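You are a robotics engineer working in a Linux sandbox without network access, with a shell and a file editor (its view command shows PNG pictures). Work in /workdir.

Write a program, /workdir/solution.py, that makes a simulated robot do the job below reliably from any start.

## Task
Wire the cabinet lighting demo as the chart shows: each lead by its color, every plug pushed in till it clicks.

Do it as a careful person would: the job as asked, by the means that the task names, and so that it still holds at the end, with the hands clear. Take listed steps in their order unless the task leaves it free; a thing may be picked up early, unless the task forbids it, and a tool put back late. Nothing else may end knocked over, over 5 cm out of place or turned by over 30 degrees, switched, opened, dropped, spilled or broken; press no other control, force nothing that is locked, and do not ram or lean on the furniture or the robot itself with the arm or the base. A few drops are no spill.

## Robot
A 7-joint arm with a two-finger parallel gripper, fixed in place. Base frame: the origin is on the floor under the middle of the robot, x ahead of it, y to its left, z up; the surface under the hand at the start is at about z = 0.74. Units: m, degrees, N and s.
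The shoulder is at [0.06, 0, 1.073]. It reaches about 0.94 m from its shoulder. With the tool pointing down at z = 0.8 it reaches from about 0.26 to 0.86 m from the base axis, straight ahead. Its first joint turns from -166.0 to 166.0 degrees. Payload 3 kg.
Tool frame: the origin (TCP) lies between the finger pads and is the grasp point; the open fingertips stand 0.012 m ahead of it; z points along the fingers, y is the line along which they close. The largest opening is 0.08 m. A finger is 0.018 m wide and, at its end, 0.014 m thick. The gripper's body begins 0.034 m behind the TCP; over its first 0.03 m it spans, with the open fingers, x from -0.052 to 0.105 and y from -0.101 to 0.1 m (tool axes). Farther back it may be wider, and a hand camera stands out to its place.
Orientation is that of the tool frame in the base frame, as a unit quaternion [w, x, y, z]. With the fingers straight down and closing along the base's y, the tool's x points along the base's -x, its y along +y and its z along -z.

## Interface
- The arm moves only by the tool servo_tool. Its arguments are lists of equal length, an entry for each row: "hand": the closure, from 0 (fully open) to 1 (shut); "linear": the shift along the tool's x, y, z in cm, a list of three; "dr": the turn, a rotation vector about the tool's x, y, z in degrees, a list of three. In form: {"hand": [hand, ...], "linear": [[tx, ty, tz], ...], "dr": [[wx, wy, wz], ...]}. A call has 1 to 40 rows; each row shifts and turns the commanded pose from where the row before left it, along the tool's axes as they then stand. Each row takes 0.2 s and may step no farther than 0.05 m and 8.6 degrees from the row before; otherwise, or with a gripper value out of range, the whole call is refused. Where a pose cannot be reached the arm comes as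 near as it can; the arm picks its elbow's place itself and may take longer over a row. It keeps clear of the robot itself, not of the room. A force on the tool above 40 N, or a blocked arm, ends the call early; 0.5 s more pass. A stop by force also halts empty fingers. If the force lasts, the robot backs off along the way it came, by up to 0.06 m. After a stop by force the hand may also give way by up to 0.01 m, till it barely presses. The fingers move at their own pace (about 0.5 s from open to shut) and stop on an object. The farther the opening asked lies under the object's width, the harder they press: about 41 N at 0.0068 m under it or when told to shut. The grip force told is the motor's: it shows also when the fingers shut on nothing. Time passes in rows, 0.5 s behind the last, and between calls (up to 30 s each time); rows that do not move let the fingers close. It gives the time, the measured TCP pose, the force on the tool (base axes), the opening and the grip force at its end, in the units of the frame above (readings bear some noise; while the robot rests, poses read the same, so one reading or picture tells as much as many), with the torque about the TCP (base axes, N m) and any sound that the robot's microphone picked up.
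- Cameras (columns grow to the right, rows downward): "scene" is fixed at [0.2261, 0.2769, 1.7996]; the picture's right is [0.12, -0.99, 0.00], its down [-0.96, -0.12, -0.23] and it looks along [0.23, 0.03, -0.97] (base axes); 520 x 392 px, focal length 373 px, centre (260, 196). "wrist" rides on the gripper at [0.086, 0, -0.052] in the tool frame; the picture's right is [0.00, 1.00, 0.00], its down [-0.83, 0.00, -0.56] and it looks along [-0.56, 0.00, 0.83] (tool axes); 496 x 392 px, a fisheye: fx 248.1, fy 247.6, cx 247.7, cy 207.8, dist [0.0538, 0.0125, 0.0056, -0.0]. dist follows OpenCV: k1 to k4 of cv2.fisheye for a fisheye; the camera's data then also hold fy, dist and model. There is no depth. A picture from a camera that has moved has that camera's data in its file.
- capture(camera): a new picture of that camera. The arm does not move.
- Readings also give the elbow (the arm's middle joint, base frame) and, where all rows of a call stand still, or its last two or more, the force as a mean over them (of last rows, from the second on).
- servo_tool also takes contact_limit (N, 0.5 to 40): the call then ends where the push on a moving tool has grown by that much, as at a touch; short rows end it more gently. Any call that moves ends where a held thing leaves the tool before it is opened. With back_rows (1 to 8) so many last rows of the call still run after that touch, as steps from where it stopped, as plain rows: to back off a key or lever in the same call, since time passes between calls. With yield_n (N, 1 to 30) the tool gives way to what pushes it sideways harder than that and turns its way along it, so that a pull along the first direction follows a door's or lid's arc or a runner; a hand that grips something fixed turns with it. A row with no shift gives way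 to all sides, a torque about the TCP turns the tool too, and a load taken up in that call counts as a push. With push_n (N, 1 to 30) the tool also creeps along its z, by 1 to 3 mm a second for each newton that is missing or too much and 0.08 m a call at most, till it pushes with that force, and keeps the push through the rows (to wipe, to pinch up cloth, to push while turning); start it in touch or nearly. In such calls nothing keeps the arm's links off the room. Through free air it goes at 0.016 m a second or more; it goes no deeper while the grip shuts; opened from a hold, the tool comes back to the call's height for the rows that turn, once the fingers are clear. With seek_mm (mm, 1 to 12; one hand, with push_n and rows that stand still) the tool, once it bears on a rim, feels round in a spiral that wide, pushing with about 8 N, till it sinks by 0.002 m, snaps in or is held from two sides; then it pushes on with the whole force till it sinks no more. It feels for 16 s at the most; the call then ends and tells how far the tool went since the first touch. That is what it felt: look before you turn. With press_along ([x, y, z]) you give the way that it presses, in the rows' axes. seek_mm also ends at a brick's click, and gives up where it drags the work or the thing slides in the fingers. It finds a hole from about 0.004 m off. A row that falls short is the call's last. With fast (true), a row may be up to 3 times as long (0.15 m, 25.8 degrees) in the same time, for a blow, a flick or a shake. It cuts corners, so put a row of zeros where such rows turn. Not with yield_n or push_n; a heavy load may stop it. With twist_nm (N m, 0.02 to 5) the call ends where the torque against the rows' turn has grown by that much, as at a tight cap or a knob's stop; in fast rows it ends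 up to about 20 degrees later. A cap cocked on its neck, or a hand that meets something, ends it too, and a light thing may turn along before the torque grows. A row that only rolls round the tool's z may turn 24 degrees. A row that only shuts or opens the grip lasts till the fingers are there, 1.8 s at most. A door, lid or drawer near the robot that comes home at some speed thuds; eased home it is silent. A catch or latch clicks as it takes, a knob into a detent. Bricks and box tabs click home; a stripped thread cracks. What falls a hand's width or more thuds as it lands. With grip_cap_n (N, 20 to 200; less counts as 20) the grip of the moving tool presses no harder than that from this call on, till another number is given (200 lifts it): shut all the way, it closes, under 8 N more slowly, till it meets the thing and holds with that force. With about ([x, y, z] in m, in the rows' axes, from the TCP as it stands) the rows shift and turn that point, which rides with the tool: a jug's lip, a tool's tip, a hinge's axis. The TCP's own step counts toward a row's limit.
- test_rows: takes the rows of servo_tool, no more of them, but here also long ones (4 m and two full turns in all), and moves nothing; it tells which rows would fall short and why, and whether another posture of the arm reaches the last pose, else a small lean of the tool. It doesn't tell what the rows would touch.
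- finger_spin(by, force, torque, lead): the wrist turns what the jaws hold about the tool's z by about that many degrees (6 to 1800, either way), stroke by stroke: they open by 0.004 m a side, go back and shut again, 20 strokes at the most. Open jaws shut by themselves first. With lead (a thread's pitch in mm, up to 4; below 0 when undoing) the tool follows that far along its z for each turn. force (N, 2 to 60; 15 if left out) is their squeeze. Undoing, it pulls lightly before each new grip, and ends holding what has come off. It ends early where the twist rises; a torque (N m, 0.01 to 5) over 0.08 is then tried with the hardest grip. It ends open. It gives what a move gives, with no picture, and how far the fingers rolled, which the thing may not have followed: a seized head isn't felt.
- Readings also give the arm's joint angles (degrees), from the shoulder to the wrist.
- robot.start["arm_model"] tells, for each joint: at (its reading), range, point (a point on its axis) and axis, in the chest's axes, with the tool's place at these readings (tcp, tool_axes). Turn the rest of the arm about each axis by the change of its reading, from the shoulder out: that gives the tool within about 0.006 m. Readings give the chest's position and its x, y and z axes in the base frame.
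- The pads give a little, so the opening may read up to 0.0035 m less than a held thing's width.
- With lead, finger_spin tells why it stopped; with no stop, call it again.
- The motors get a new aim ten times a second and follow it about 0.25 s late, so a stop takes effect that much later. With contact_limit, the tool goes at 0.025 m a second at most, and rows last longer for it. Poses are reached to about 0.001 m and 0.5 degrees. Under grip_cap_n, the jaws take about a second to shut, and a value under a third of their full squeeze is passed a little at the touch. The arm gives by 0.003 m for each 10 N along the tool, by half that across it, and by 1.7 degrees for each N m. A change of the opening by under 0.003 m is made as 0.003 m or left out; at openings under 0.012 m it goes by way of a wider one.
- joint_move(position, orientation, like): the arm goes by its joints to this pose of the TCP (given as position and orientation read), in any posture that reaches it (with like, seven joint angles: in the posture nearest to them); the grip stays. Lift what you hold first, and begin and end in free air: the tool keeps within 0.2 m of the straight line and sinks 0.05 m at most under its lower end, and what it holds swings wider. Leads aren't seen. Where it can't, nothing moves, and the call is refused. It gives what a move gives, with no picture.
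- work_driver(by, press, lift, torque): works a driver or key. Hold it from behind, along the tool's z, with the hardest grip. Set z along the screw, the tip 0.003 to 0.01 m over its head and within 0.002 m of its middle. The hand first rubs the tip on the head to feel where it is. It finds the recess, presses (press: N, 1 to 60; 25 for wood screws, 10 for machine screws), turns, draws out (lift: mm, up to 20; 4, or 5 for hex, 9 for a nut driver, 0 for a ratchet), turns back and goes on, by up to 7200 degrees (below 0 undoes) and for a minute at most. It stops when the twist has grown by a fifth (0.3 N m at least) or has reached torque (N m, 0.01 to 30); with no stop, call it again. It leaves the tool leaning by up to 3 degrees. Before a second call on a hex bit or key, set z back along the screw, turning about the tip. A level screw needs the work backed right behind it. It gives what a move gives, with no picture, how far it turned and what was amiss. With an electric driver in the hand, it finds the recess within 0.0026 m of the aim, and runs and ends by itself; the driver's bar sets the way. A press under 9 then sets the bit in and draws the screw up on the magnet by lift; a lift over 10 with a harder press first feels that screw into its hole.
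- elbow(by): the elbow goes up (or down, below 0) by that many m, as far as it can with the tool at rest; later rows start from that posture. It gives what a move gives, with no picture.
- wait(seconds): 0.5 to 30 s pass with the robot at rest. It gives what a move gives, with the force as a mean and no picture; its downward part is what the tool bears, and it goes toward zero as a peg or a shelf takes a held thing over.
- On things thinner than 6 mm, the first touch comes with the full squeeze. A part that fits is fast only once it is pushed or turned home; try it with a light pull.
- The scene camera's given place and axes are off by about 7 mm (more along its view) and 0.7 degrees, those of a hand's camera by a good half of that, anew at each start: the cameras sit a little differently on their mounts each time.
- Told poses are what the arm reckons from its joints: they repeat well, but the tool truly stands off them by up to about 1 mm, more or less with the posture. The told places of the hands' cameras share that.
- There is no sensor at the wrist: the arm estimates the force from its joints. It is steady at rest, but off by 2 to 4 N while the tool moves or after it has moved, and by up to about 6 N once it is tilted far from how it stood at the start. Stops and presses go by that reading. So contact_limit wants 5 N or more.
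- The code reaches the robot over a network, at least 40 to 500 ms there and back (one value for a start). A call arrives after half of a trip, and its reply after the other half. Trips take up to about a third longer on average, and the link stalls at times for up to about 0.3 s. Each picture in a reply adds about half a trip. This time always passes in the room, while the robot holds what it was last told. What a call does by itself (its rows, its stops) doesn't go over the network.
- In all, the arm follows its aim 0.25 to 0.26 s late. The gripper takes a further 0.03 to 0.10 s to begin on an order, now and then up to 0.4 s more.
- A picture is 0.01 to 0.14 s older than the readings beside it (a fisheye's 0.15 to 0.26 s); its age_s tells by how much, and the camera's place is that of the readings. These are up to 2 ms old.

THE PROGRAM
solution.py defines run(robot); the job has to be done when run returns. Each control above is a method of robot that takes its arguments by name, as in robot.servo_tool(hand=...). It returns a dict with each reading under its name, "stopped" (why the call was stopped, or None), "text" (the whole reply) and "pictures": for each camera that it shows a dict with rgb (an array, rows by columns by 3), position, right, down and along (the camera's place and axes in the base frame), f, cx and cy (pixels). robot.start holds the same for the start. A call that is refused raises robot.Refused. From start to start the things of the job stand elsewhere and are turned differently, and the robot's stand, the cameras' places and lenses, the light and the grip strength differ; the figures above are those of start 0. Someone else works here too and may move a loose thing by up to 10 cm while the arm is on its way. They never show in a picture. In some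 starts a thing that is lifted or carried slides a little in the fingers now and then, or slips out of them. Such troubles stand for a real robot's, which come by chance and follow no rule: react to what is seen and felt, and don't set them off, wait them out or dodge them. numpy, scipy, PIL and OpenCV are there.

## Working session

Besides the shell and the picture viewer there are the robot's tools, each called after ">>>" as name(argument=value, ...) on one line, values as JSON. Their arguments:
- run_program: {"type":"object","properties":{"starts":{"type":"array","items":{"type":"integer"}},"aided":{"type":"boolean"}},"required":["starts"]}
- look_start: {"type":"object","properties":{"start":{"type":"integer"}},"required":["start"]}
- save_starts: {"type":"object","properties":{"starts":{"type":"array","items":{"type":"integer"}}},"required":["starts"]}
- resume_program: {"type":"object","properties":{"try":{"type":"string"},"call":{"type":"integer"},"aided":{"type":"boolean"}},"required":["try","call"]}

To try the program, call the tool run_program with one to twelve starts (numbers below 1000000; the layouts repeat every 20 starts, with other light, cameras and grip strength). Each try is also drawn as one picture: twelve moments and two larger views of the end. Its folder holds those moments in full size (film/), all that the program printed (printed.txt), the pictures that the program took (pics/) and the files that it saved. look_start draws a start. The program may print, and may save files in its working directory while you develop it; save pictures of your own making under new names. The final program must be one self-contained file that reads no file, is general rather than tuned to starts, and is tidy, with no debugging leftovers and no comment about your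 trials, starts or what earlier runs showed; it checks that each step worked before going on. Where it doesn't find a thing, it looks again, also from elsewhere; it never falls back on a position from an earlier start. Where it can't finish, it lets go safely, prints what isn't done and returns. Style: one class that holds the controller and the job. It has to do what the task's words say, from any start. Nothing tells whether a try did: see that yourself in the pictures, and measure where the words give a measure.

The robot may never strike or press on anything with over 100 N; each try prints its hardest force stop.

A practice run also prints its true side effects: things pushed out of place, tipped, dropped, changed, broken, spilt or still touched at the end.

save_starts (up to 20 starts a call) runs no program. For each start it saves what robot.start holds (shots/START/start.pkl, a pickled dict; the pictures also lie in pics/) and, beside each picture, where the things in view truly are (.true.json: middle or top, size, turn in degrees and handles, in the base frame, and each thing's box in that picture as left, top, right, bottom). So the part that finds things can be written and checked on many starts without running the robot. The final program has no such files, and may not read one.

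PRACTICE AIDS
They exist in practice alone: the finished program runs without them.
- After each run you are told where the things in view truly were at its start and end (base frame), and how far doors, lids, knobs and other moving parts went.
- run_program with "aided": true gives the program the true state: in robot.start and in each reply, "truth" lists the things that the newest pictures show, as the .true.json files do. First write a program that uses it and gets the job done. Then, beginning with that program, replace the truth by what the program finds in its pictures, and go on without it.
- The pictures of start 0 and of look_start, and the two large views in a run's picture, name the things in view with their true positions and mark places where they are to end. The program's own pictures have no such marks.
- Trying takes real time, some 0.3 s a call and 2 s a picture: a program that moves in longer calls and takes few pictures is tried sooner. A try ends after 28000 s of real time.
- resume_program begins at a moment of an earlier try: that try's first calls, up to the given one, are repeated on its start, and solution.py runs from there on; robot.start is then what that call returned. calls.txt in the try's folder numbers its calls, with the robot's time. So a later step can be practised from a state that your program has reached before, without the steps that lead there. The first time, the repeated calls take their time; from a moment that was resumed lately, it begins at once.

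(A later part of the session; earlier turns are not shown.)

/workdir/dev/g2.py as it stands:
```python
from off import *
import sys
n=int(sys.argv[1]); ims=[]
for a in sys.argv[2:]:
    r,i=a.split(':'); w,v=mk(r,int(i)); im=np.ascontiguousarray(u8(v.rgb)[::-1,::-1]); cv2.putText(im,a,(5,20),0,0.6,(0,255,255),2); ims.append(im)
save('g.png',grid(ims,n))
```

```bash
cd /workdir; cat src/20_eyes.py src/30_row.py src/40_plugs.py src/50_cords.py
```

```text
    # ---------------------------------------------------------------- pictures

    def view_of(self, picture):
        axes = np.array([picture["right"], picture["down"], picture["along"]]).T
        return SimpleNamespace(
            rgb=np.asarray(picture["rgb"], np.float32), position=np.array(picture["position"]),
            axes=Rotation.from_matrix(axes).as_matrix(), centre=np.array([picture["cx"], picture["cy"]]),
            focal=np.array([picture["f"], picture.get("fy", picture["f"])]), dist=picture.get("dist"),
            tool=(self.position, self.axes), opening=self.width, colours=None, hidden=None)

    def look(self, camera="wrist"):
        self.take(self.robot.wait(seconds=0.5))
        return self.view_of(self.robot.capture(camera=camera)["pictures"][camera])

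    def eye(self, view):
        """The camera's place and axes; those of the wrist camera are set right for its mount."""
        if view.dist is None:
            return view.position, view.axes
        return view.position + view.axes @ self.mount[:3], view.axes @ self.turn(self.mount[3:])

    def project(self, view, points):
        position, axes = self.eye(view)
        seen = (np.asarray(points, float) - position) @ axes
        if view.dist is None:
            return seen[..., :2] / np.maximum(seen[..., 2:], 1e-3) * view.focal + view.centre
        radius = np.maximum(np.linalg.norm(seen[..., :2], axis=-1), 1e-12)
        angle = np.arctan2(radius, seen[..., 2])
        bent = angle * np.polyval([*view.dist[::-1], 1], angle ** 2)
        return seen[..., :2] * (bent / radius)[..., None] * view.focal + view.centre

    @staticmethod
    def sample(image, pixels, outside=0):
        flat = np.ascontiguousarray(pixels.reshape(-1, pixels.shape[-2], 2), np.float32)
        values = cv2.remap(image, flat, None, cv2.INTER_LINEAR, borderValue=outside)
        return values.reshape(pixels.shape[:-1] + image.shape[2:])

    @staticmethod
    def plane(corner, across, down, size, step):
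        """A grid of points, size[0] along across by size[1] along down."""
        i, j = np.meshgrid(np.arange(0, size[0], step), np.arange(0, size[1], step))
        return corner + i[..., None] * np.asarray(across) + j[..., None] * np.asarray(down)

    def hidden(self, view):
        """1 where the picture shows the hand itself or lies outside the lens, else 0."""
        if view.hidden is None:
            view.hidden = np.zeros(view.rgb.shape[:2], np.float32)
            if view.dist is not None:
                position, axes = view.tool
                body = np.array([(x, y, -0.033) for x in (0.024, -0.07) for y in np.linspace(-0.1, 0.1, 21)])
                strips = [body[[k, k + 1, k + 21, k + 22]] for k in range(20)]
                for part in strips + [self.box_edges(*box) for box in self.finger_boxes(view.opening)]:
                    outline = cv2.convexHull(self.project(view, position + part @ axes.T).round().astype(np.int32))
                    cv2.fillConvexPoly(view.hidden, outline, 1)
                v, u = np.indices(view.hidden.shape)
                view.hidden[np.hypot(u - view.centre[0], v - view.centre[1]) > 1.17 * view.focal[0]] = 1
        return view.hidden

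    @staticmethod
    def tints(rgb):
        """For each lead's colour: how surely each pixel has it, and how much of it."""
        red, green, blue = np.moveaxis(rgb.astype(np.float32), -1, 0)
        a, b = red - (green + blue) / 2, 0.866 * (green - blue)
        chroma, hue = np.hypot(a, b), (np.degrees(np.arctan2(b, a)) + 30) % 360 - 30
        bright = np.maximum(np.maximum(red, green), blue) + 12
        maps = {}
        for name, (low, high) in HUES.items():
            spare = np.clip(max(low - WOOD_HUE, WOOD_HUE - high) / 2, 0, 30)
            match, wide = (np.clip((np.minimum(hue - low, high - hue) + more) / 4 + 0.5, 0, 1) for more in (0, spare))
            least = 0.22 if high < 90 else 0.13
            maps[name] = SimpleNamespace(sure=match * np.clip((chroma / bright - least) / 0.14, 0, 1),
                                         chroma=match * chroma, shaded=match * chroma * (150 / bright) ** 0.7,
                                         glancing=wide * chroma)
        return maps

    def colours(self, view):
        if view.colours is None:
            view.colours = self.tints(cv2.GaussianBlur(view.rgb, (0, 0), 0.6) / self.white)
        return view.colours

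    # ---------------------------------------------------------------- the devices

    @staticmethod
    def row_match(grey, step):
        """How well the devices' tops match a plan view for each place of the row's origin; 1 is the most."""
        edge, band = np.array([-0.5, -0.5, 0, 0.5, 0.5], np.float32), np.full(9, 1 / 9, np.float32)
        rise_s = np.tanh(cv2.sepFilter2D(grey, -1, edge, band) / 0.15)
        rise_n = np.tanh(cv2.sepFilter2D(grey, -1, band, edge) / 0.15)
        shade = cv2.blur(grey, (15, 9))
        rows, columns = np.array(grey.shape) - np.ceil(DEVICES[3, 1, 1::-1] / step).astype(int)

        def at(image, s, n):
            return image[round(n / step):, round(s / step):][:rows, :columns]

        driver, dimmer = DEVICES[[0, 2], :, :2].mean(1)
        terms = [(4, np.clip((at(shade, *dimmer) - at(shade, *driver)) / 0.7, -1, 1))]
        for (left, front, _), (right, back, _) in DEVICES[1:4]:
            terms += [(1.5, at(rise_s, left, back / 2)), (1.5, -at(rise_s, right, back / 2))]
            for s in np.linspace(left + 0.025, right - 0.025, round((right - left) / 0.05)):
                terms += [(1, at(rise_n, s, front)), (0.5, -at(rise_n, s, back))]
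        return sum(weight * term for weight, term in terms) / sum(weight for weight, _ in terms)

    def row_guess(self, view):
        """How well the devices' tops match at the likeliest place of the row, that place and its heading."""
        step, corner = 0.005, np.array([-1.3, -1.3, TABLE_Z])
        tops = self.project(view, self.plane(corner + DEVICES[0, 1, 2] * UP, (1, 0, 0), (0, 1, 0), (2.6, 2.6), step))
        grey = self.sample(cv2.GaussianBlur(view.rgb, (0, 0), 0.6), tops).min(-1)
        grey[self.sample(self.hidden(view), tops, 1) > 0.5] = np.median(view.rgb.min(-1))
        grey, guesses = np.log(grey + 10), []
        for heading in np.radians(np.arange(-150, 150, 1.0)):
            ahead = np.array([np.cos(heading), np.sin(heading)])
            right = np.array([ahead[1], -ahead[0]])
            start = 0.3 * ahead - right
            plan = cv2.warpAffine(grey, np.c_[right, ahead, (start - corner[:2]) / step], (360, 140),
                                  flags=cv2.INTER_LINEAR | cv2.WARP_INVERSE_MAP, borderMode=cv2.BORDER_REPLICATE)
            _, score, _, (i, j) = cv2.minMaxLoc(self.row_match(plan, step))
            guesses.append((score, np.r_[start + step * (i * right + j * ahead), TABLE_Z], heading))
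        return max(guesses, key=lambda guess: guess[0])

    def find_row(self):
        """Finds the row roughly, then makes sure of it from above with the wrist camera."""
        views = [self.view_of(picture) for picture in self.robot.start["pictures"].values()]
        ends = np.array([(0, 0, 0), (SOCKET_S[-1], 0, 0)])
        for sweep in (0, 0, 0, 25, 0, -25, 0, 60, 0, -60, 0):
            self.set_row(*max(map(self.row_guess, views), key=lambda guess: guess[0])[1:])
            expected, middle = self.world(ends), self.world((0.42, -0.03, 0)) * (1, 1, 0)
            ahead = self.turn(np.radians(sweep) * UP) @ self.unit(middle)
            position = np.clip(np.linalg.norm(middle), 0.45, 0.7) * ahead + (TABLE_Z + 0.37) * UP
            axes = self.hand_axes(ahead, 10)
            self.swing(position, axes, self.posture(position, axes), np.inf)
            view = self.look()
            score, origin, heading = self.row_guess(view)
            self.set_row(origin, heading)
            if score > 0.8 and np.linalg.norm(self.world(ends) - expected, axis=1).max() < 0.06:
                table = self.project(view, self.plane(self.world((0.1, -0.15, 0)), *self.row.T[:2], (0.6, 0.13), 0.004))
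                grey = np.median(self.sample(view.rgb, table)[self.sample(self.hidden(view), table, 1) < 0.5], 0)
                self.white = grey / grey.mean()
                return
            views = [view, self.look("scene")]
        raise Trouble("the row of devices is nowhere to be seen")

    def chart_readings(self, view):
        """Counts the orders of colours met by level lines that cross all twelve lead ends on the chart."""
        pixels = self.project(view, self.plane(self.world((-0.2, 0.2, 0.3)), self.row[:, 0], -UP, (1.1, 0.28), 0.001))
        rgb = cv2.blur(self.sample(view.rgb, pixels), (3, 5))
        paper = cv2.medianBlur(rgb.astype(np.uint8), 61) + 1.0
        strokes = np.array([tint.chroma for tint in self.tints(150 * rgb / paper).values()])
        pale = (paper / self.white).min(-1)
        pale = (pale > 0.72 * np.percentile(pale, 97)) & (self.sample(self.hidden(view), pixels, 1) < 0.5)
        labels = np.where(pale & (strokes.max(0) > 18), strokes.argmax(0), -1)
        columns, names, readings = np.arange(labels.shape[1]), list(HUES), Counter()
        for slope, level in product(np.arange(-0.24, 0.25, 0.03), range(-40, 320, 2)):
            line = labels[np.clip(level + slope * (columns - 550), 0, len(labels) - 1).astype(int), columns]
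            starts = np.flatnonzero(np.diff(line, prepend=-2))
            runs = [(start + width / 2, line[start]) for start, width in zip(starts, np.diff(starts))
                    if line[start] >= 0 and width >= 3]
            for first in range(len(runs) - 11):
                places, colours = zip(*runs[first:first + 12])
                if (np.bincount(colours, minlength=6) == 2).all() and np.diff(places).max() < 3 * np.diff(places).min():
                    readings[tuple(names[k] for k in colours)] += 1
        return readings

    def read_chart(self):
        """Reads which colour goes into each socket; the chart shows them in the order of the row."""
        readings = Counter()
        for s, n, h, bearing in ((0.36, -0.02, 0.3, 0), (0.24, 0, 0.28, 0), (0.48, 0, 0.28, 10), (0.36, -0.1, 0.3, 0),
                                 (0.1, -0.02, 0.3, -10), (0.56, -0.04, 0.3, 0)):
            self.travel(*self.first_pose([(self.world((s, n - back, h)), self.hand_axes(self.heading(bearing), 35))
                                          for back in (0, 0.04, 0.08, 0.12)], room=0.03))
            readings += self.chart_readings(self.look())
            for order, votes in readings.most_common(1):
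                if votes >= 30 and votes > 0.8 * sum(readings.values()):
                    self.wanted = order
                    return
        raise Trouble("the chart can't be read")

    def holes(self, view):
        """The pixels of round dark spots on the devices' fronts."""
        step = 0.0005
        middle = self.local(self.eye(view)[0])[0]
        points = self.plane(self.world((middle - 0.25, 0, 0.06)), self.row[:, 0], -UP, (0.5, 0.06), step)
        pixels = self.project(view, points)
        grey = self.sample(view.rgb.max(-1), pixels)
        seen = cv2.erode((self.sample(self.hidden(view), pixels, 1) < 0.5).astype(np.uint8), np.ones((25, 25))) > 0
        soft = cv2.GaussianBlur(grey, (0, 0), 1.8)
        ring = np.array([np.roll(soft, (round(12 * np.sin(a)), round(12 * np.cos(a))), (0, 1))
                         for a in np.arange(12) * np.pi / 6])
        dark = seen * (1 - cv2.GaussianBlur(grey, (0, 0), 2.5) / (ring.min(0) + 1)) * (ring.min(0) > 0.75 * ring.max(0))
        dark = dark.astype(np.float32)
        found = []
        for j, i in np.argwhere((dark > 0.3) & (dark == cv2.dilate(dark, np.ones((15, 15)))))[:60]:
            if min(i, j) >= 11 and j + 11 < grey.shape[0] and i + 11 < grey.shape[1]:
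                patch = np.s_[j - 11:j + 12, i - 11:i + 12]
                level = np.median(ring[:, j, i])
                weight = np.clip(0.85 * level - grey[patch], 0, 0.4 * level)
                found.append(self.project(view, np.tensordot(weight, points[patch], 2) / weight.sum()))
        return np.array(found).reshape(-1, 2)

    def name_holes(self, view, holes, leeway):
        """Pairs spots with sockets, by the shift of the whole row that explains most of them."""
        if len(holes) < 2:
            return []
        grid = np.arange(-leeway, leeway + 1e-6, 0.002)
        shifts = np.array(list(product(grid, grid, grid[np.abs(grid) < 0.009]))) @ self.row.T
        sockets = self.sockets[1:] + shifts[:, None]
        metres = np.linalg.norm(sockets - self.eye(view)[0], axis=-1) / view.focal[0]
        gaps = np.linalg.norm(self.project(view, sockets)[:, :, None] - holes, axis=-1) * metres[..., None]
        score = np.maximum(1 - (gaps.min(-1) / 0.004) ** 2, 0).sum(-1) - 10 * np.linalg.norm(shifts, axis=-1)
        best = gaps[score.argmax()]
        pairs = [(k + 1, holes[best[k].argmin()]) for k in range(len(best)) if best[k].min() < 0.003]
        return pairs if len(pairs) >= (3 if leeway > 0.005 else 2) else []

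    def adjust(self, views, sightings):
        """Fits the camera's mount, the row and each socket's place to the sightings."""
        origin, heading = self.origin, np.arctan2(self.row[1, 1], self.row[0, 1])
        nominal = np.c_[SOCKET_S, np.zeros(12), np.full(12, SOCKET_H)]

        def misfit(x):
            self.mount = x[:6]
            self.set_row(origin + x[6:9], heading + x[9])
            self.sockets = self.world(nominal + x[10:].reshape(12, 3))
            errors = [(self.project(view, self.sockets[[k for k, _ in pairs]]) - [p for _, p in pairs]).ravel() / 0.4
                      for view, pairs in zip(views, sightings) if pairs]
            return np.r_[np.concatenate(errors), x[:3] / 0.004, x[3:6] / 0.007,
                         (self.origin[2] - TABLE_Z) / 0.0007, x[10:] / 0.0007]

        fit = least_squares(misfit, np.r_[self.mount, np.zeros(40)], x_scale=1e-3, loss="soft_l1", f_scale=2)
        return 0.4 * np.median(np.abs(misfit(fit.x)[:-43]))

    def survey(self):
        """Measures the sockets, and with them how the wrist camera sits on its mount."""
        self.sockets = self.world(np.c_[SOCKET_S, np.zeros(12), np.full(12, SOCKET_H)])
        views = []
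        for shift in (0, 0.03, -0.03):
            for s, bearing, tilt in ((0.74, 0, 20), (0.60, -22, 20), (0.56, 22, 18), (0.42, 0, 18),
                                     (0.28, -22, 15), (0.26, 22, 15), (0.10, 0, 15)):
                self.travel(*self.first_pose(
                    [(self.world((s + shift, -back, 0.11)), self.hand_axes(self.heading(bearing), tilt + more))
                     for back in (0.07, 0.09, 0.12, 0.15) for more in (0, -8, 8)], room=0.03))
                views.append(self.look())
            for leeway in (0.028, 0.004):
                sightings = [self.name_holes(view, self.holes(view), leeway) for view in views]
                counts = np.bincount([k for pairs in sightings for k, _ in pairs], minlength=12)
                if counts.sum() < 16:
                    break
                error = self.adjust(views, sightings)
            else:
                if error < 0.5 and (counts[1:] > 0).all():
                    return
        raise Trouble("the sockets could not be measured")

    # ---------------------------------------------------------------- the plugs

    def plug_at(self, centre, ahead):
        side = self.unit(np.cross(UP, ahead))
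        return SimpleNamespace(centre=np.array(centre, float), axes=np.array([ahead, side, np.cross(ahead, side)]).T)

    @staticmethod
    def overlaps(plug, centre):
        return (np.abs((centre - plug.centre) @ plug.axes) < 1.7 * BODY)[:2].all()

    def outline(self, view, plug, grow=0.0):
        """The pixels of the plug's body, grown by that much."""
        corners = plug.centre + (np.array(list(product((-1, 1), repeat=3))) * (BODY + grow)) @ plug.axes.T
        mask = np.zeros(view.rgb.shape[:2], np.float32)
        hull = cv2.convexHull((8 * self.project(view, corners)).round().astype(np.int32))
        return cv2.fillConvexPoly(mask, hull, 1, shift=3)

    def loose_plugs(self, view, colour):
        """The plugs of that colour that lie on the table in this view, the surest first."""
        step = 0.001
        middle = self.local(self.eye(view)[0])
        points = self.plane(self.world((middle[0] - 0.3, -0.42, BODY[2])), *self.row.T[:2], (0.6, 0.46), step)
        pixels = self.project(view, points)
        own = self.colours(view)[colour].sure * (1 - self.hidden(view))
        for k in self.plugged:
            if self.wanted[k] == colour:
                own = own * (1 - self.outline(view, self.seated(k), 0.003))
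        others = sum(tint.sure for name, tint in self.colours(view).items() if name != colour)
        own, others = self.sample(own, pixels), self.sample(np.minimum(others, 1), pixels)
        place = self.local(points)
        own[(place[..., 1] > -0.003) & (place[..., 0] > DEVICES[-1, 0, 0] - 0.035)] = 0
        evidence = np.maximum(own, 0.5 * others)

        x, y = np.meshgrid(np.arange(-26, 27), np.abs(np.arange(-14, 15)))
        pattern = (1.0 * ((np.abs(x) <= 13) & (y <= 5)) + 2.5 * ((x < -14) & (x > -24) & (y <= 2))
                   - 0.6 * ((np.abs(x) <= 14) & (y >= 10)) - 1.5 * ((x >= 19) & (y <= 6))
                   - 0.6 * ((x < -18) & (y >= 7) & (y <= 11)))
        pattern = (pattern / pattern[pattern > 0].sum()).astype(np.float32)
        thick = cv2.blur(own, (9, 9))
        guesses = []
        for _ in range(8):
            _, most, _, spot = cv2.minMaxLoc(thick)
            if most < 0.62:
                break
            cv2.circle(thick, spot, 13, 0, -1)
            best = []
            for angle in np.radians(np.arange(0, 360, 7.5)):
                spin = np.array([[np.cos(angle), -np.sin(angle)], [np.sin(angle), np.cos(angle)]])
                patch = cv2.warpAffine(evidence, np.c_[spin, spot - spin @ (40, 19)], (81, 39),
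                                       flags=cv2.INTER_LINEAR | cv2.WARP_INVERSE_MAP)
                _, score, _, (i, j) = cv2.minMaxLoc(cv2.matchTemplate(patch, pattern, cv2.TM_CCORR))
                best.append((score, angle, *(spot + spin @ (i - 14, j - 5))))
            guesses.append(max(best))
        plugs = []
        for score, angle, i, j in sorted(guesses, reverse=True):
            centre = points[0, 0] + self.row @ (i * step, j * step, 0)
            if score > 0.45 and not any(self.overlaps(plug, centre) for plug in plugs):
                plug = self.fit_plug([view], colour, self.plug_at(centre, self.heading(np.degrees(angle) - 90)),
                                     (0.005, 0.005, 0.0003, 0.01, 0.01, 0.2))
                plug.score = score
                if (plug.fit > 0.35 and self.local(plug.centre)[1] < -0.005
                        and not any(self.overlaps(other, plug.centre) for other in plugs)):
                    plugs.append(plug)
        return plugs

    def seated(self, socket):
        """Where a plug stands when it is home in that socket."""
        return self.plug_at(self.sockets[socket] - BODY[0] * self.row[:, 1], self.row[:, 1])

    def rim_edges(self, view, colour, plug, reach, held):
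        """Points along the body's outline, their outward normals and the colour's edge near each."""
        corners = np.array(list(product((-1, 1), repeat=3))) * (BODY - EDGE_RADIUS)
        pixels = self.project(view, plug.centre + corners @ plug.axes.T)
        hull = cv2.convexHull(pixels.astype(np.float32), returnPoints=False).ravel()
        points, normals = [], []
        for a, b in zip(hull, np.roll(hull, -1)):
            along = pixels[b] - pixels[a]
            normal = self.unit(along[::-1] * (1, -1))
            normal *= np.sign(normal @ (pixels[a] - pixels.mean(0)))
            count = int(np.linalg.norm(along) / 1.5) + 1
            points += [corners[a] + (corners[b] - corners[a]) * (k + 0.5) / count for k in range(count)]
            normals += [normal] * count
        points, normals = np.array(points), np.array(normals)
        rim = self.rim(view, plug, points, normals)
        steps = np.arange(-reach - 3, reach + 3.01, 0.25)
        tint = self.colours(view)[colour]
        tint = tint.glancing if held else tint.shaded if self.local(plug.centre)[2] < 0.02 else tint.chroma
        chroma = self.sample(tint, rim[:, None] + steps[:, None] * normals[:, None])
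        inside = np.array([chroma[:, k - 10:k].mean(1) for k in range(12, len(steps) - 12)]).T
        outside = np.array([chroma[:, k + 1:k + 11].mean(1) for k in range(12, len(steps) - 12)]).T
        at = (inside - outside).argmax(1)
        rows = np.arange(len(at))
        near = at[:, None] + 12 + np.arange(-8, 9)
        fall = np.maximum(chroma[rows[:, None], near - 1] - chroma[rows[:, None], near + 1], 0) ** 2 + 1e-9
        edges = rim + ((fall * steps[near]).sum(1) / fall.sum(1))[:, None] * normals
        inside, outside = inside[rows, at], outside[rows, at]
        good = (inside > max(8, 0.3 * np.median(inside))) & (outside < 0.55 * inside)
        if not held:
            good &= self.sample(self.hidden(view), edges[None], 1)[0] < 0.5
        return points[good], normals[good], edges[good], len(good)

    def rim(self, view, plug, points, normals):
        points = plug.centre + points @ plug.axes.T
        bulge = EDGE_RADIUS * view.focal[0] / np.linalg.norm(points - self.eye(view)[0], axis=-1)
        return self.project(view, points) + bulge[:, None] * normals

    def fit_plug(self, views, colour, guess, leeway, held=False):
        """Fits the plug's outline to its colour's edges; leeway is how far each of six ways may be off."""
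        def moved(x):
            x = x * leeway
            return SimpleNamespace(centre=guess.centre + guess.axes @ x[:3], axes=guess.axes @ self.turn(x[3:]))

        def misfit(x, found):
            return np.concatenate([((self.rim(view, moved(x), points, normals) - edges) * normals).sum(1)
                                   for view, (points, normals, edges, _) in zip(views, found)])

        x = np.zeros(6)
        for reach in (7, 5, 4, 3, 2, 2):
            found = [self.rim_edges(view, colour, moved(x), reach, held) for view in views]
            for _ in range(3):
                errors = misfit(x, found)
                slopes = np.array([misfit(x + 0.01 * e, found) - errors for e in np.eye(6)]).T / 0.01
                weights = 1 / (1 + (errors / (0.35 * reach)) ** 2)
                x = x - np.linalg.solve(slopes.T * weights @ slopes + np.eye(6), slopes.T @ (weights * errors) + x)
        plug, errors = moved(x), np.abs(misfit(x, found))
        parts = np.split(errors, np.cumsum([len(points) for points, *_ in found])[:-1])
        plug.fit = min((part < 1.0).sum() / count for part, (*_, count) in zip(parts, found))
        return plug

    def trace(self, view, colour, plug):
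        """Follows the cord over the table from the plug's back: points CORD_STEP apart."""
        tints = self.colours(view)
        own = tints[colour].sure * (1 - self.hidden(view))
        evidence = np.maximum(own, 0.4 * np.minimum(sum(tint.sure for tint in tints.values()), 1))
        kinks, bends = (grid.ravel() for grid in np.meshgrid(np.linspace(-0.4, 0.4, 9), np.linspace(-1, 1, 9)))
        point = (plug.centre - (BODY[0] + CORD_STEP) * plug.axes[:, 0]) * (1, 1, 0) + (self.origin[2] + 0.003) * UP
        angle, path, seen, doubt = np.arctan2(-plug.axes[1, 0], -plug.axes[0, 0]), [point], 1, 0
        while len(path) < 40 and doubt < 16 and self.local(point)[1] > -0.33:
            angles = angle + kinks[:, None] + bends[:, None] * np.linspace(0, 1, 12)
            steps = np.stack([np.cos(angles), np.sin(angles), 0 * angles], -1) * CORD_STEP / 2
            arcs = point + np.cumsum(steps, 1)
            scores = self.sample(evidence, self.project(view, arcs)) @ np.linspace(1, 0.5, 12)
            best = (scores - 2 * kinks ** 2 - 0.7 * bends ** 2).argmax()
            point, angle = arcs[best, 1], angles[best, 2]
            path.append(point)
            here = self.sample(evidence, self.project(view, point[None, None]))[0, 0]
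            seen, doubt = (len(path), 0) if here > 0.5 else (seen, doubt + (1 if here > 0.2 else 4))
        return np.array(path[:seen])

    def study(self, view, colour, plug):
        """A loose plug with its cord, what else is in the picture, and how far behind its nose leads lie over it."""
        cord = self.trace(view, colour, plug)
        tints = self.colours(view)
        itself = self.outline(view, plug, 0.002)
        wide = 0.011 * view.focal[0] / np.linalg.norm(plug.centre - view.position)
        cv2.polylines(itself, [self.project(view, cord).round().astype(np.int32)], False, 1, int(wide))
        strange = sum(tint.sure for name, tint in tints.items() if name != colour) + tints[colour].sure * (1 - itself)
        top = plug.centre + np.arange(0.012, -0.013, -CORD_STEP)[:, None] * plug.axes[:, 0] + BODY[2] * plug.axes[:, 2]
        spine = np.vstack([top, cord])
        fine = np.linspace(spine[:-1], spine[1:], 4, endpoint=False, axis=1)
        over = np.array([self.sample(cv2.GaussianBlur(tint.sure, (0, 0), 0.7) - tints[colour].sure,
                                     self.project(view, fine)).max(1) for tint in tints.values()])
        over = (over > 0.5) & (over == cv2.dilate(over, np.ones((11, 3))))
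        covers = {name: (np.flatnonzero(places).max() + 1) * CORD_STEP
                  for name, places in zip(tints, over) if name != colour and places.any()}
        strange = np.minimum(strange, 1).astype(np.float32)
        nose = top[0] + np.arange(-0.01, 0.022, 0.001)[:, None] * plug.axes[:, 0]
        nose_covered = self.sample(strange, self.project(view, nose[None])).sum() > 1.2
        disc = cv2.getStructuringElement(cv2.MORPH_ELLIPSE, (int(0.8 * wide) | 1,) * 2)
        return SimpleNamespace(colour=colour, plug=plug, view=view, cord=cord, covers=covers, nose_covered=nose_covered,
                               strange=strange, bulky=cv2.morphologyEx(strange, cv2.MORPH_OPEN, disc))

    def clutter(self, end, pose, opening, tread=0.2):
        """Square millimetres of other plugs and cords in the fingers' way; a cord under them counts by tread."""
        position, axes = pose
        side = axes[:, 1]
        middle = (position + 0.006 * axes[:, 2]) * (1, 1, 0) + self.origin[2] * UP
        x, y = np.meshgrid(np.arange(-0.012, 0.0121, 0.001), np.arange(-0.038, 0.0381, 0.001))
        low_way = np.interp(np.abs(y) - opening / 2, (0, 0.004, 0.014, 0.017), (1, tread, tread, 0))
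        high_way = np.interp(np.abs(y) - opening / 2, (0.017, 0.02), (1, 0))
        points = middle + x[..., None] * np.cross(side, UP) + y[..., None] * side
        low, high = (self.project(end.view, points + h * UP) for h in (0.003, 0.016))
        cords = max((self.sample(end.strange, pixels, 0.3) * low_way).sum() for pixels in (low, high))
        plugs = (self.sample(end.bulky, (low + high) / 2) * high_way).sum()
        return cords + plugs + 40 * sum(np.linalg.norm(position - spot) < 0.012 for spot in self.blocked)
```

```bash
cd /workdir/dev; python3 g2.py 3 037_start1016:114 037_start1016:118 037_start1016:121; cat t_drop.py; cat mkres.py; cat r_wire.py
```

```text
class Drop(Dbg):
    rng=None; drops=0
    def carry(self,position,axes):
        if self.rng is None: self.rng=np.random.default_rng(int(abs(self.origin[0])*1e7)%100000)
        if self.drops<4 and self.rng.random()<0.3:
            self.drops+=1; share=self.rng.choice([0.0,0.4,0.8,1.0,1.0])
            if share: super().carry(*self.between((self.position,self.axes),(position,axes),share))
            log('DROP at',share,self.local(self.position).round(3))
            Wiring.grip(self,0.03); self.robot.wait(seconds=0.5); Wiring.grip(self,0)
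            raise Trouble('dropped on purpose')
        return super().carry(position,axes)
def run(robot):
    t=time.time(); w=Drop(robot); w.run(); log('real %.0f cpu %.0f'%(time.time()-t,time.process_time()))
# usage: mkres.py run viewid bodyfile : builds solution.py that resumes with the state at that view
import sys,pickle,base64,subprocess,os,json
run,i,body=sys.argv[1],int(sys.argv[2]),sys.argv[3]
d,st=pickle.load(open(f'/workdir/runs/{run}/v{i:03d}.pkl','rb'))
s=int(run.split('start')[1].split('_')[0])%20
S=pickle.load(open(f'/workdir/shots/{s}/start.pkl','rb'))
keep={k:S[k] for k in ('arm_model','chest position')}
hf=f'/workdir/runs/{run}/h{i:03d}.pkl'
H=pickle.load(open(hf,'rb')) if os.path.exists(hf) else None
blob=base64.b64encode(pickle.dumps((st,keep,H))).decode()
open('/workdir/dev/_res.py','w').write(f'''
import base64
def resumed(robot,opening=0):
    st,keep,H=pickle.loads(base64.b64decode("{blob}"))
    r=SimpleNamespace(start={{**robot.start,**keep}})
    w=Dbg(r); w.robot=robot; w.__dict__.update(st); w.opening=opening
    if H: w.held=H[1]; w.colour=H[2]
    return w
'''+open(body).read())
subprocess.run(['/workdir/build.sh','dev/_res.py'])
def run(robot):
    t=time.time(); w=resumed(robot,robot.start['grip_width'])
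    w.tries={c:Counter() for c in HUES}; w.put_off={}
    for k in w.plugged: w.clicked.add(k)
    w.find_row=w.read_chart=w.survey=lambda:None
    w.run(); log('real %.0f cpu %.0f'%(time.time()-t,time.process_time()))
```

View /workdir/dev/g.png

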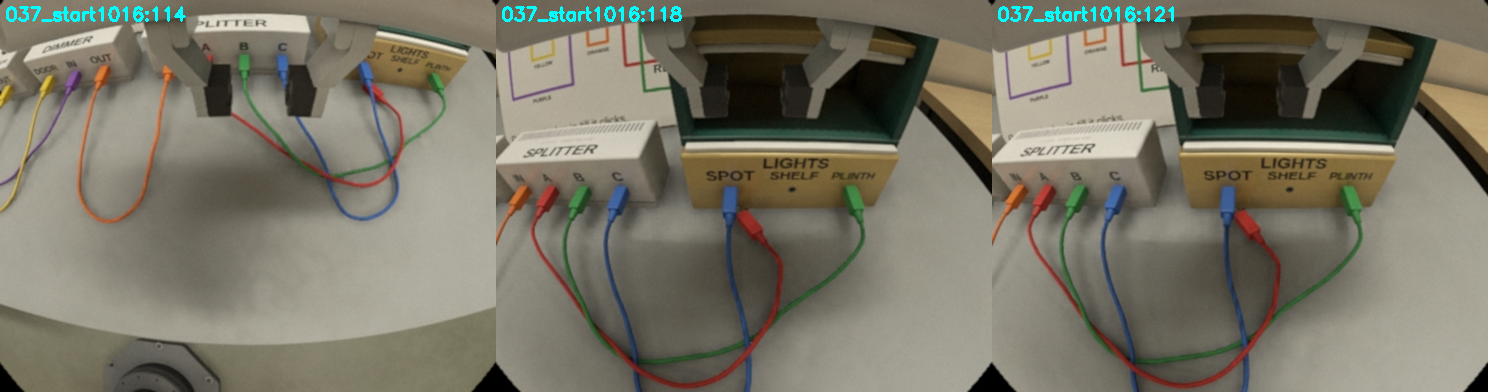

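```bash
cd /workdir; cat dev/dbg.py; grep -n "" runs/037_start1016/printed.txt | sed -n 1,200p | cut -c1-200 | tail -130 | head -90
```

```text
import pickle, time, builtins
PIN_TIP=0.024
LOG=open('log.txt','w',buffering=1)
def log(*a): builtins.print(*a,file=LOG)
def print(*a):
    log('***',*a)
    if 'Trying' not in a[0]: builtins.print(*a)
class Dbg(Wiring):
    n=0
    def look(self,camera='wrist'):
        v=super().look(camera); Dbg.n+=1; v.id=Dbg.n
        d=dict(v.__dict__); d['rgb']=v.rgb.astype(np.uint8)
        pickle.dump((d,self.state()),open('v%03d.pkl'%Dbg.n,'wb'))
        return v
    def state(self): return {k:getattr(self,k) for k in ('mount','white','origin','row','sockets','wanted','plugged','loose','lies_under','shifts','tries','setbacks','doubtful','blocked','clicked','pushes','put_off','deepest')}
    def take(self,r):
        self.clock=r.get('clock'); self.force=np.array(r.get('mean force',r['force']))
        if r.get('stopped') and 'sank' not in r['stopped']: log('  STOP t%.0f'%self.clock,r['stopped'][11:70],'w',r['grip_width'],'F',r['force'],self.local(r['position']).round(3))
        if r.get('heard') and r['heard']!='snap': log('  HEARD t%.0f'%self.clock,r['heard'])
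        return super().take(r)
    def adjust(self,v,s):
        e=super().adjust(v,s); log('adjust %.2f'%e,[len(x) for x in s],(self.mount*1e3).round(1),self.origin.round(4),'%.2f'%np.degrees(np.arctan2(self.row[1,1],self.row[0,1]))); return e
    def row_guess(self,v):
        g=super().row_guess(v); log('row %.2f'%g[0],g[1].round(3),np.degrees(g[2]).round(1)); return g
    def chart_readings(self,v):
        R=super().chart_readings(v); log('chart',[(''.join(c[0] for c in k),n) for k,n in R.most_common(3)]); return R
    def P(self,p): return '(%.3f %.3f b%.0f f%.2f s%.2f)'%(*self.local(p.centre)[:2],self.bearing(p.axes[:,0]),p.fit,getattr(p,'score',0))
    def scan(self,*a):
        super().scan(*a); log('scan',a,'v%d'%Dbg.n,{c[0]:[self.local(p)[:2].round(2).tolist() for p in L] for c,L in self.loose.items()}); log('under',{k[0]:''.join(x[0] for x in v) for k,v in self.lies_under.items() if v})
    def find_lead(self,c):
        plugs,v=super().find_lead(c); log('%s t%.0f v%d'%(c.upper(),self.clock,v.id),*[self.P(p) for p in plugs]); return plugs,v
    def plan_grasp(self,end,socket):
        p=super().plan_grasp(end,socket)
        log(' take',self.P(end.plug),'v%d'%end.view.id,'->',socket,'cord',len(end.cord),{k:int(v*1e3) for k,v in end.covers.items()},p and 'clut %.0f tilt %d back %.0f sw %d op %.0f'%(p.clutter,p.tilt,p.back*1e3,p.swivel,p.opening*1e3)); return p
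    def plan_tow(self,end,s):
        p=super().plan_tow(end,s); log(' tow snag %.3f'%self.snag(end,s),p and ('%.1f op%.0f'%(p.cost,p.opening*1e3),self.local(p.pose[0]).round(3),((p.goal[0]-p.pose[0])@self.row).round(3),self.local(p.plug.centre).round(3))); return p
    def plan_rake(self,end):
        p=super().plan_rake(end)
        if p: log(' rake','%.1f'%p.cost,self.local(p.pose[0]).round(3),(p.pull@self.row).round(3))
        return p
    def rake(self,e,p): log('  RAKE'); return super().rake(e,p)
    def tow(self,e,p): log('  TOW'); return super().tow(e,p)
    def fit_plug(self,views,c,g,l,held=False):
        p=super().fit_plug(views,c,g,l,held); self.last_fit=p.fit
        if len(views)==2: log('  hover v%d'%Dbg.n,((p.centre-g.centre)@g.axes*1e3).round(1),np.degrees(self.rotvec(g.axes.T@p.axes)).round(0),'fit %.2f'%p.fit)
        return p
    def grip(self,o):
        super().grip(o)
        if o==0: log('  shut w%.1f h%.1f'%(self.width*1e3,self.local(self.position)[2]*1e3))
    def lay_aside(self,end,plan,s):
        log(' aside %.3f'%s); return super().lay_aside(end,plan,s)
    def check_hold(self,c,held):
        h=super().check_hold(c,held); self.held=h
        log('  hold v%d d'%Dbg.n,((h.centre-held.centre)@held.axes*1e3).round(1),np.degrees(self.rotvec(held.axes.T@h.axes)).round(1),'fit %.2f'%self.last_fit,'w',self.width,'F',(self.force@self.row).round(0))
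        pickle.dump((held,h,c),open('h%03d.pkl'%Dbg.n,'wb')); return h
    def insert(self,c,held,socket):
        self.socket=socket; return super().insert(c,held,socket)
    def tip(self): return ((self.position+self.axes@(self.held.centre+PIN_TIP*self.held.axes[:,0])-self.sockets[self.socket])@self.row*1e3).round(1)
    def pushed(self,name,f,x):
        a=self.tip(); t=self.clock; c=self.clicks; f(x)
        log('  '+name,a,'->',self.tip(),'%.1fs'%(self.clock-t),(self.force@self.row).round(0),'OK' if self.clicks>c else 'NO SNAP')
    def push(self,x): self.pushed('push',super().push,x)
    def seek(self,x): self.pushed('seek',super().seek,x)
    def grasp(self,end,plan,**k):
        self.held=super().grasp(end,plan,**k)
        if end.nose_covered: log('  nose')
        return self.held
    def reseat(self,c,k): self.socket=k; return super().reseat(c,k)
    def seating(self,k):
        p,view=super().seating(k)
        log(' seat',k,'v%d'%view.id,*(['None'] if p is None else [((p.centre-self.seated(k).centre)@self.row*1e3).round(1),'b%.0f fit %.2f'%(self.bearing(p.axes[:,0]),p.fit),'rel %.2f'%((p.out-self.deepest[k])*1e3)])); return p,view
1:Stopped: it took too many tries. Not done: lights SHELF.
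```

```bash
cd /workdir; cat dev/off.py; cat dev/pl.py; ls runs | wc -l; ls runs | cut -c1-3 | uniq -c | tail -20; nproc; df -h . | tail -1
```

```text
from lib import *
import core
from core import *
def mk(run,i):
    d,st=pickle.load(open(f'/workdir/runs/{run}/v{i:03d}.pkl','rb'))
    s=int(run.split('start')[1].split('_')[0])%20
    w=Wiring(SimpleNamespace(start=start(s),Refused=RuntimeError)); w.__dict__.update(st)
    d['rgb']=d['rgb'].astype(np.float32)
    return w,SimpleNamespace(**d)
def u8(im): return np.clip(im,0,255).astype(np.uint8)
def truth(s):
    T={}
    for c in ['scene','wrist']:
        for t in json.load(open(f'/workdir/shots/{s%20}/pics/000_{c}.true.json'))['things']:
            if 'plug' in t['name']: T[(t['name'].split()[0],tuple(t['centre']))]=t['yaw']+90
    return T
def draw(w,v,plugs,k=2,im=None):
    if im is None: im=np.ascontiguousarray(up(u8(v.rgb),k))
    for p in plugs:
        C=np.array(list(product((-1,1),repeat=3)))*BODY
        px=(w.project(v,p.centre+C@p.axes.T)+0.5)*k-0.5
        for a in range(8):
            for b in range(a):
                if bin(a^b).count('1')==1: cv2.line(im,tuple((px[a]*8).round().astype(int)),tuple((px[b]*8).round().astype(int)),(255,255,255),1,cv2.LINE_AA,3)
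        t=(w.project(v,p.centre+0.024*p.axes[:,0])+0.5)*k-0.5
        cv2.circle(im,tuple(t.round().astype(int)),2,(0,255,255),-1)
    return im
from off import *
import sys,time
ims=[]
for a in sys.argv[1:]:
    r,i,c=a.split(':'); w,v=mk(r,int(i)); c=next(n for n in HUES if n[0]==c)
    w.tries={n:Counter() for n in HUES}
    P=sorted(sorted(w.loose_plugs(v,c),key=lambda p:-p.fit-p.score)[:len(w.free_sockets(c))],key=lambda p:w.local(p.centre)[0])
    im=np.ascontiguousarray(u8(v.rgb))
    for plug,k,s in w.next_moves(c,P):
        e=w.study(v,c,plug); t=time.time()
        w.close_look=lambda *a:e
        S=w.plan_steps(e,k,s)
        print(a,w.local(plug.centre)[:2].round(3),k,round(s,3),e.covers,'snag %.3f'%w.snag(e,s),[(round(x,1),f.func.__name__) for x,f in S],'%.1fs'%(time.time()-t))
        px=lambda p:tuple(w.project(v,p*(1,1,0)+0.743*UP).round().astype(int).tolist())
        for x,f in S:
            p=f.args[1]
            if f.func.__name__=='tow': cv2.arrowedLine(im,px(p.pose[0]),px(p.goal[0]),(0,255,255),1); draw(w,v,[p.plug],1,im)
            if f.func.__name__=='rake': cv2.arrowedLine(im,px(p.pose[0]),px(p.pose[0]+p.pull),(255,0,255),1)
    im=np.ascontiguousarray(im[::-1,::-1]); cv2.putText(im,a,(5,20),0,0.6,(0,255,255),2); ims.append(im)
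save('g.png',grid(ims,3))
174
      2 007
      1 008
     12 009
      4 010
     12 011
      1 012
      1 013
      1 014
     12 015
     12 016
     12 017
     12 018
     12 019
     12 020
      1 021
     12 022
     12 023
     12 024
     12 036
     12 037
2
/dev/vda        252G   15G   67G  18% /
```

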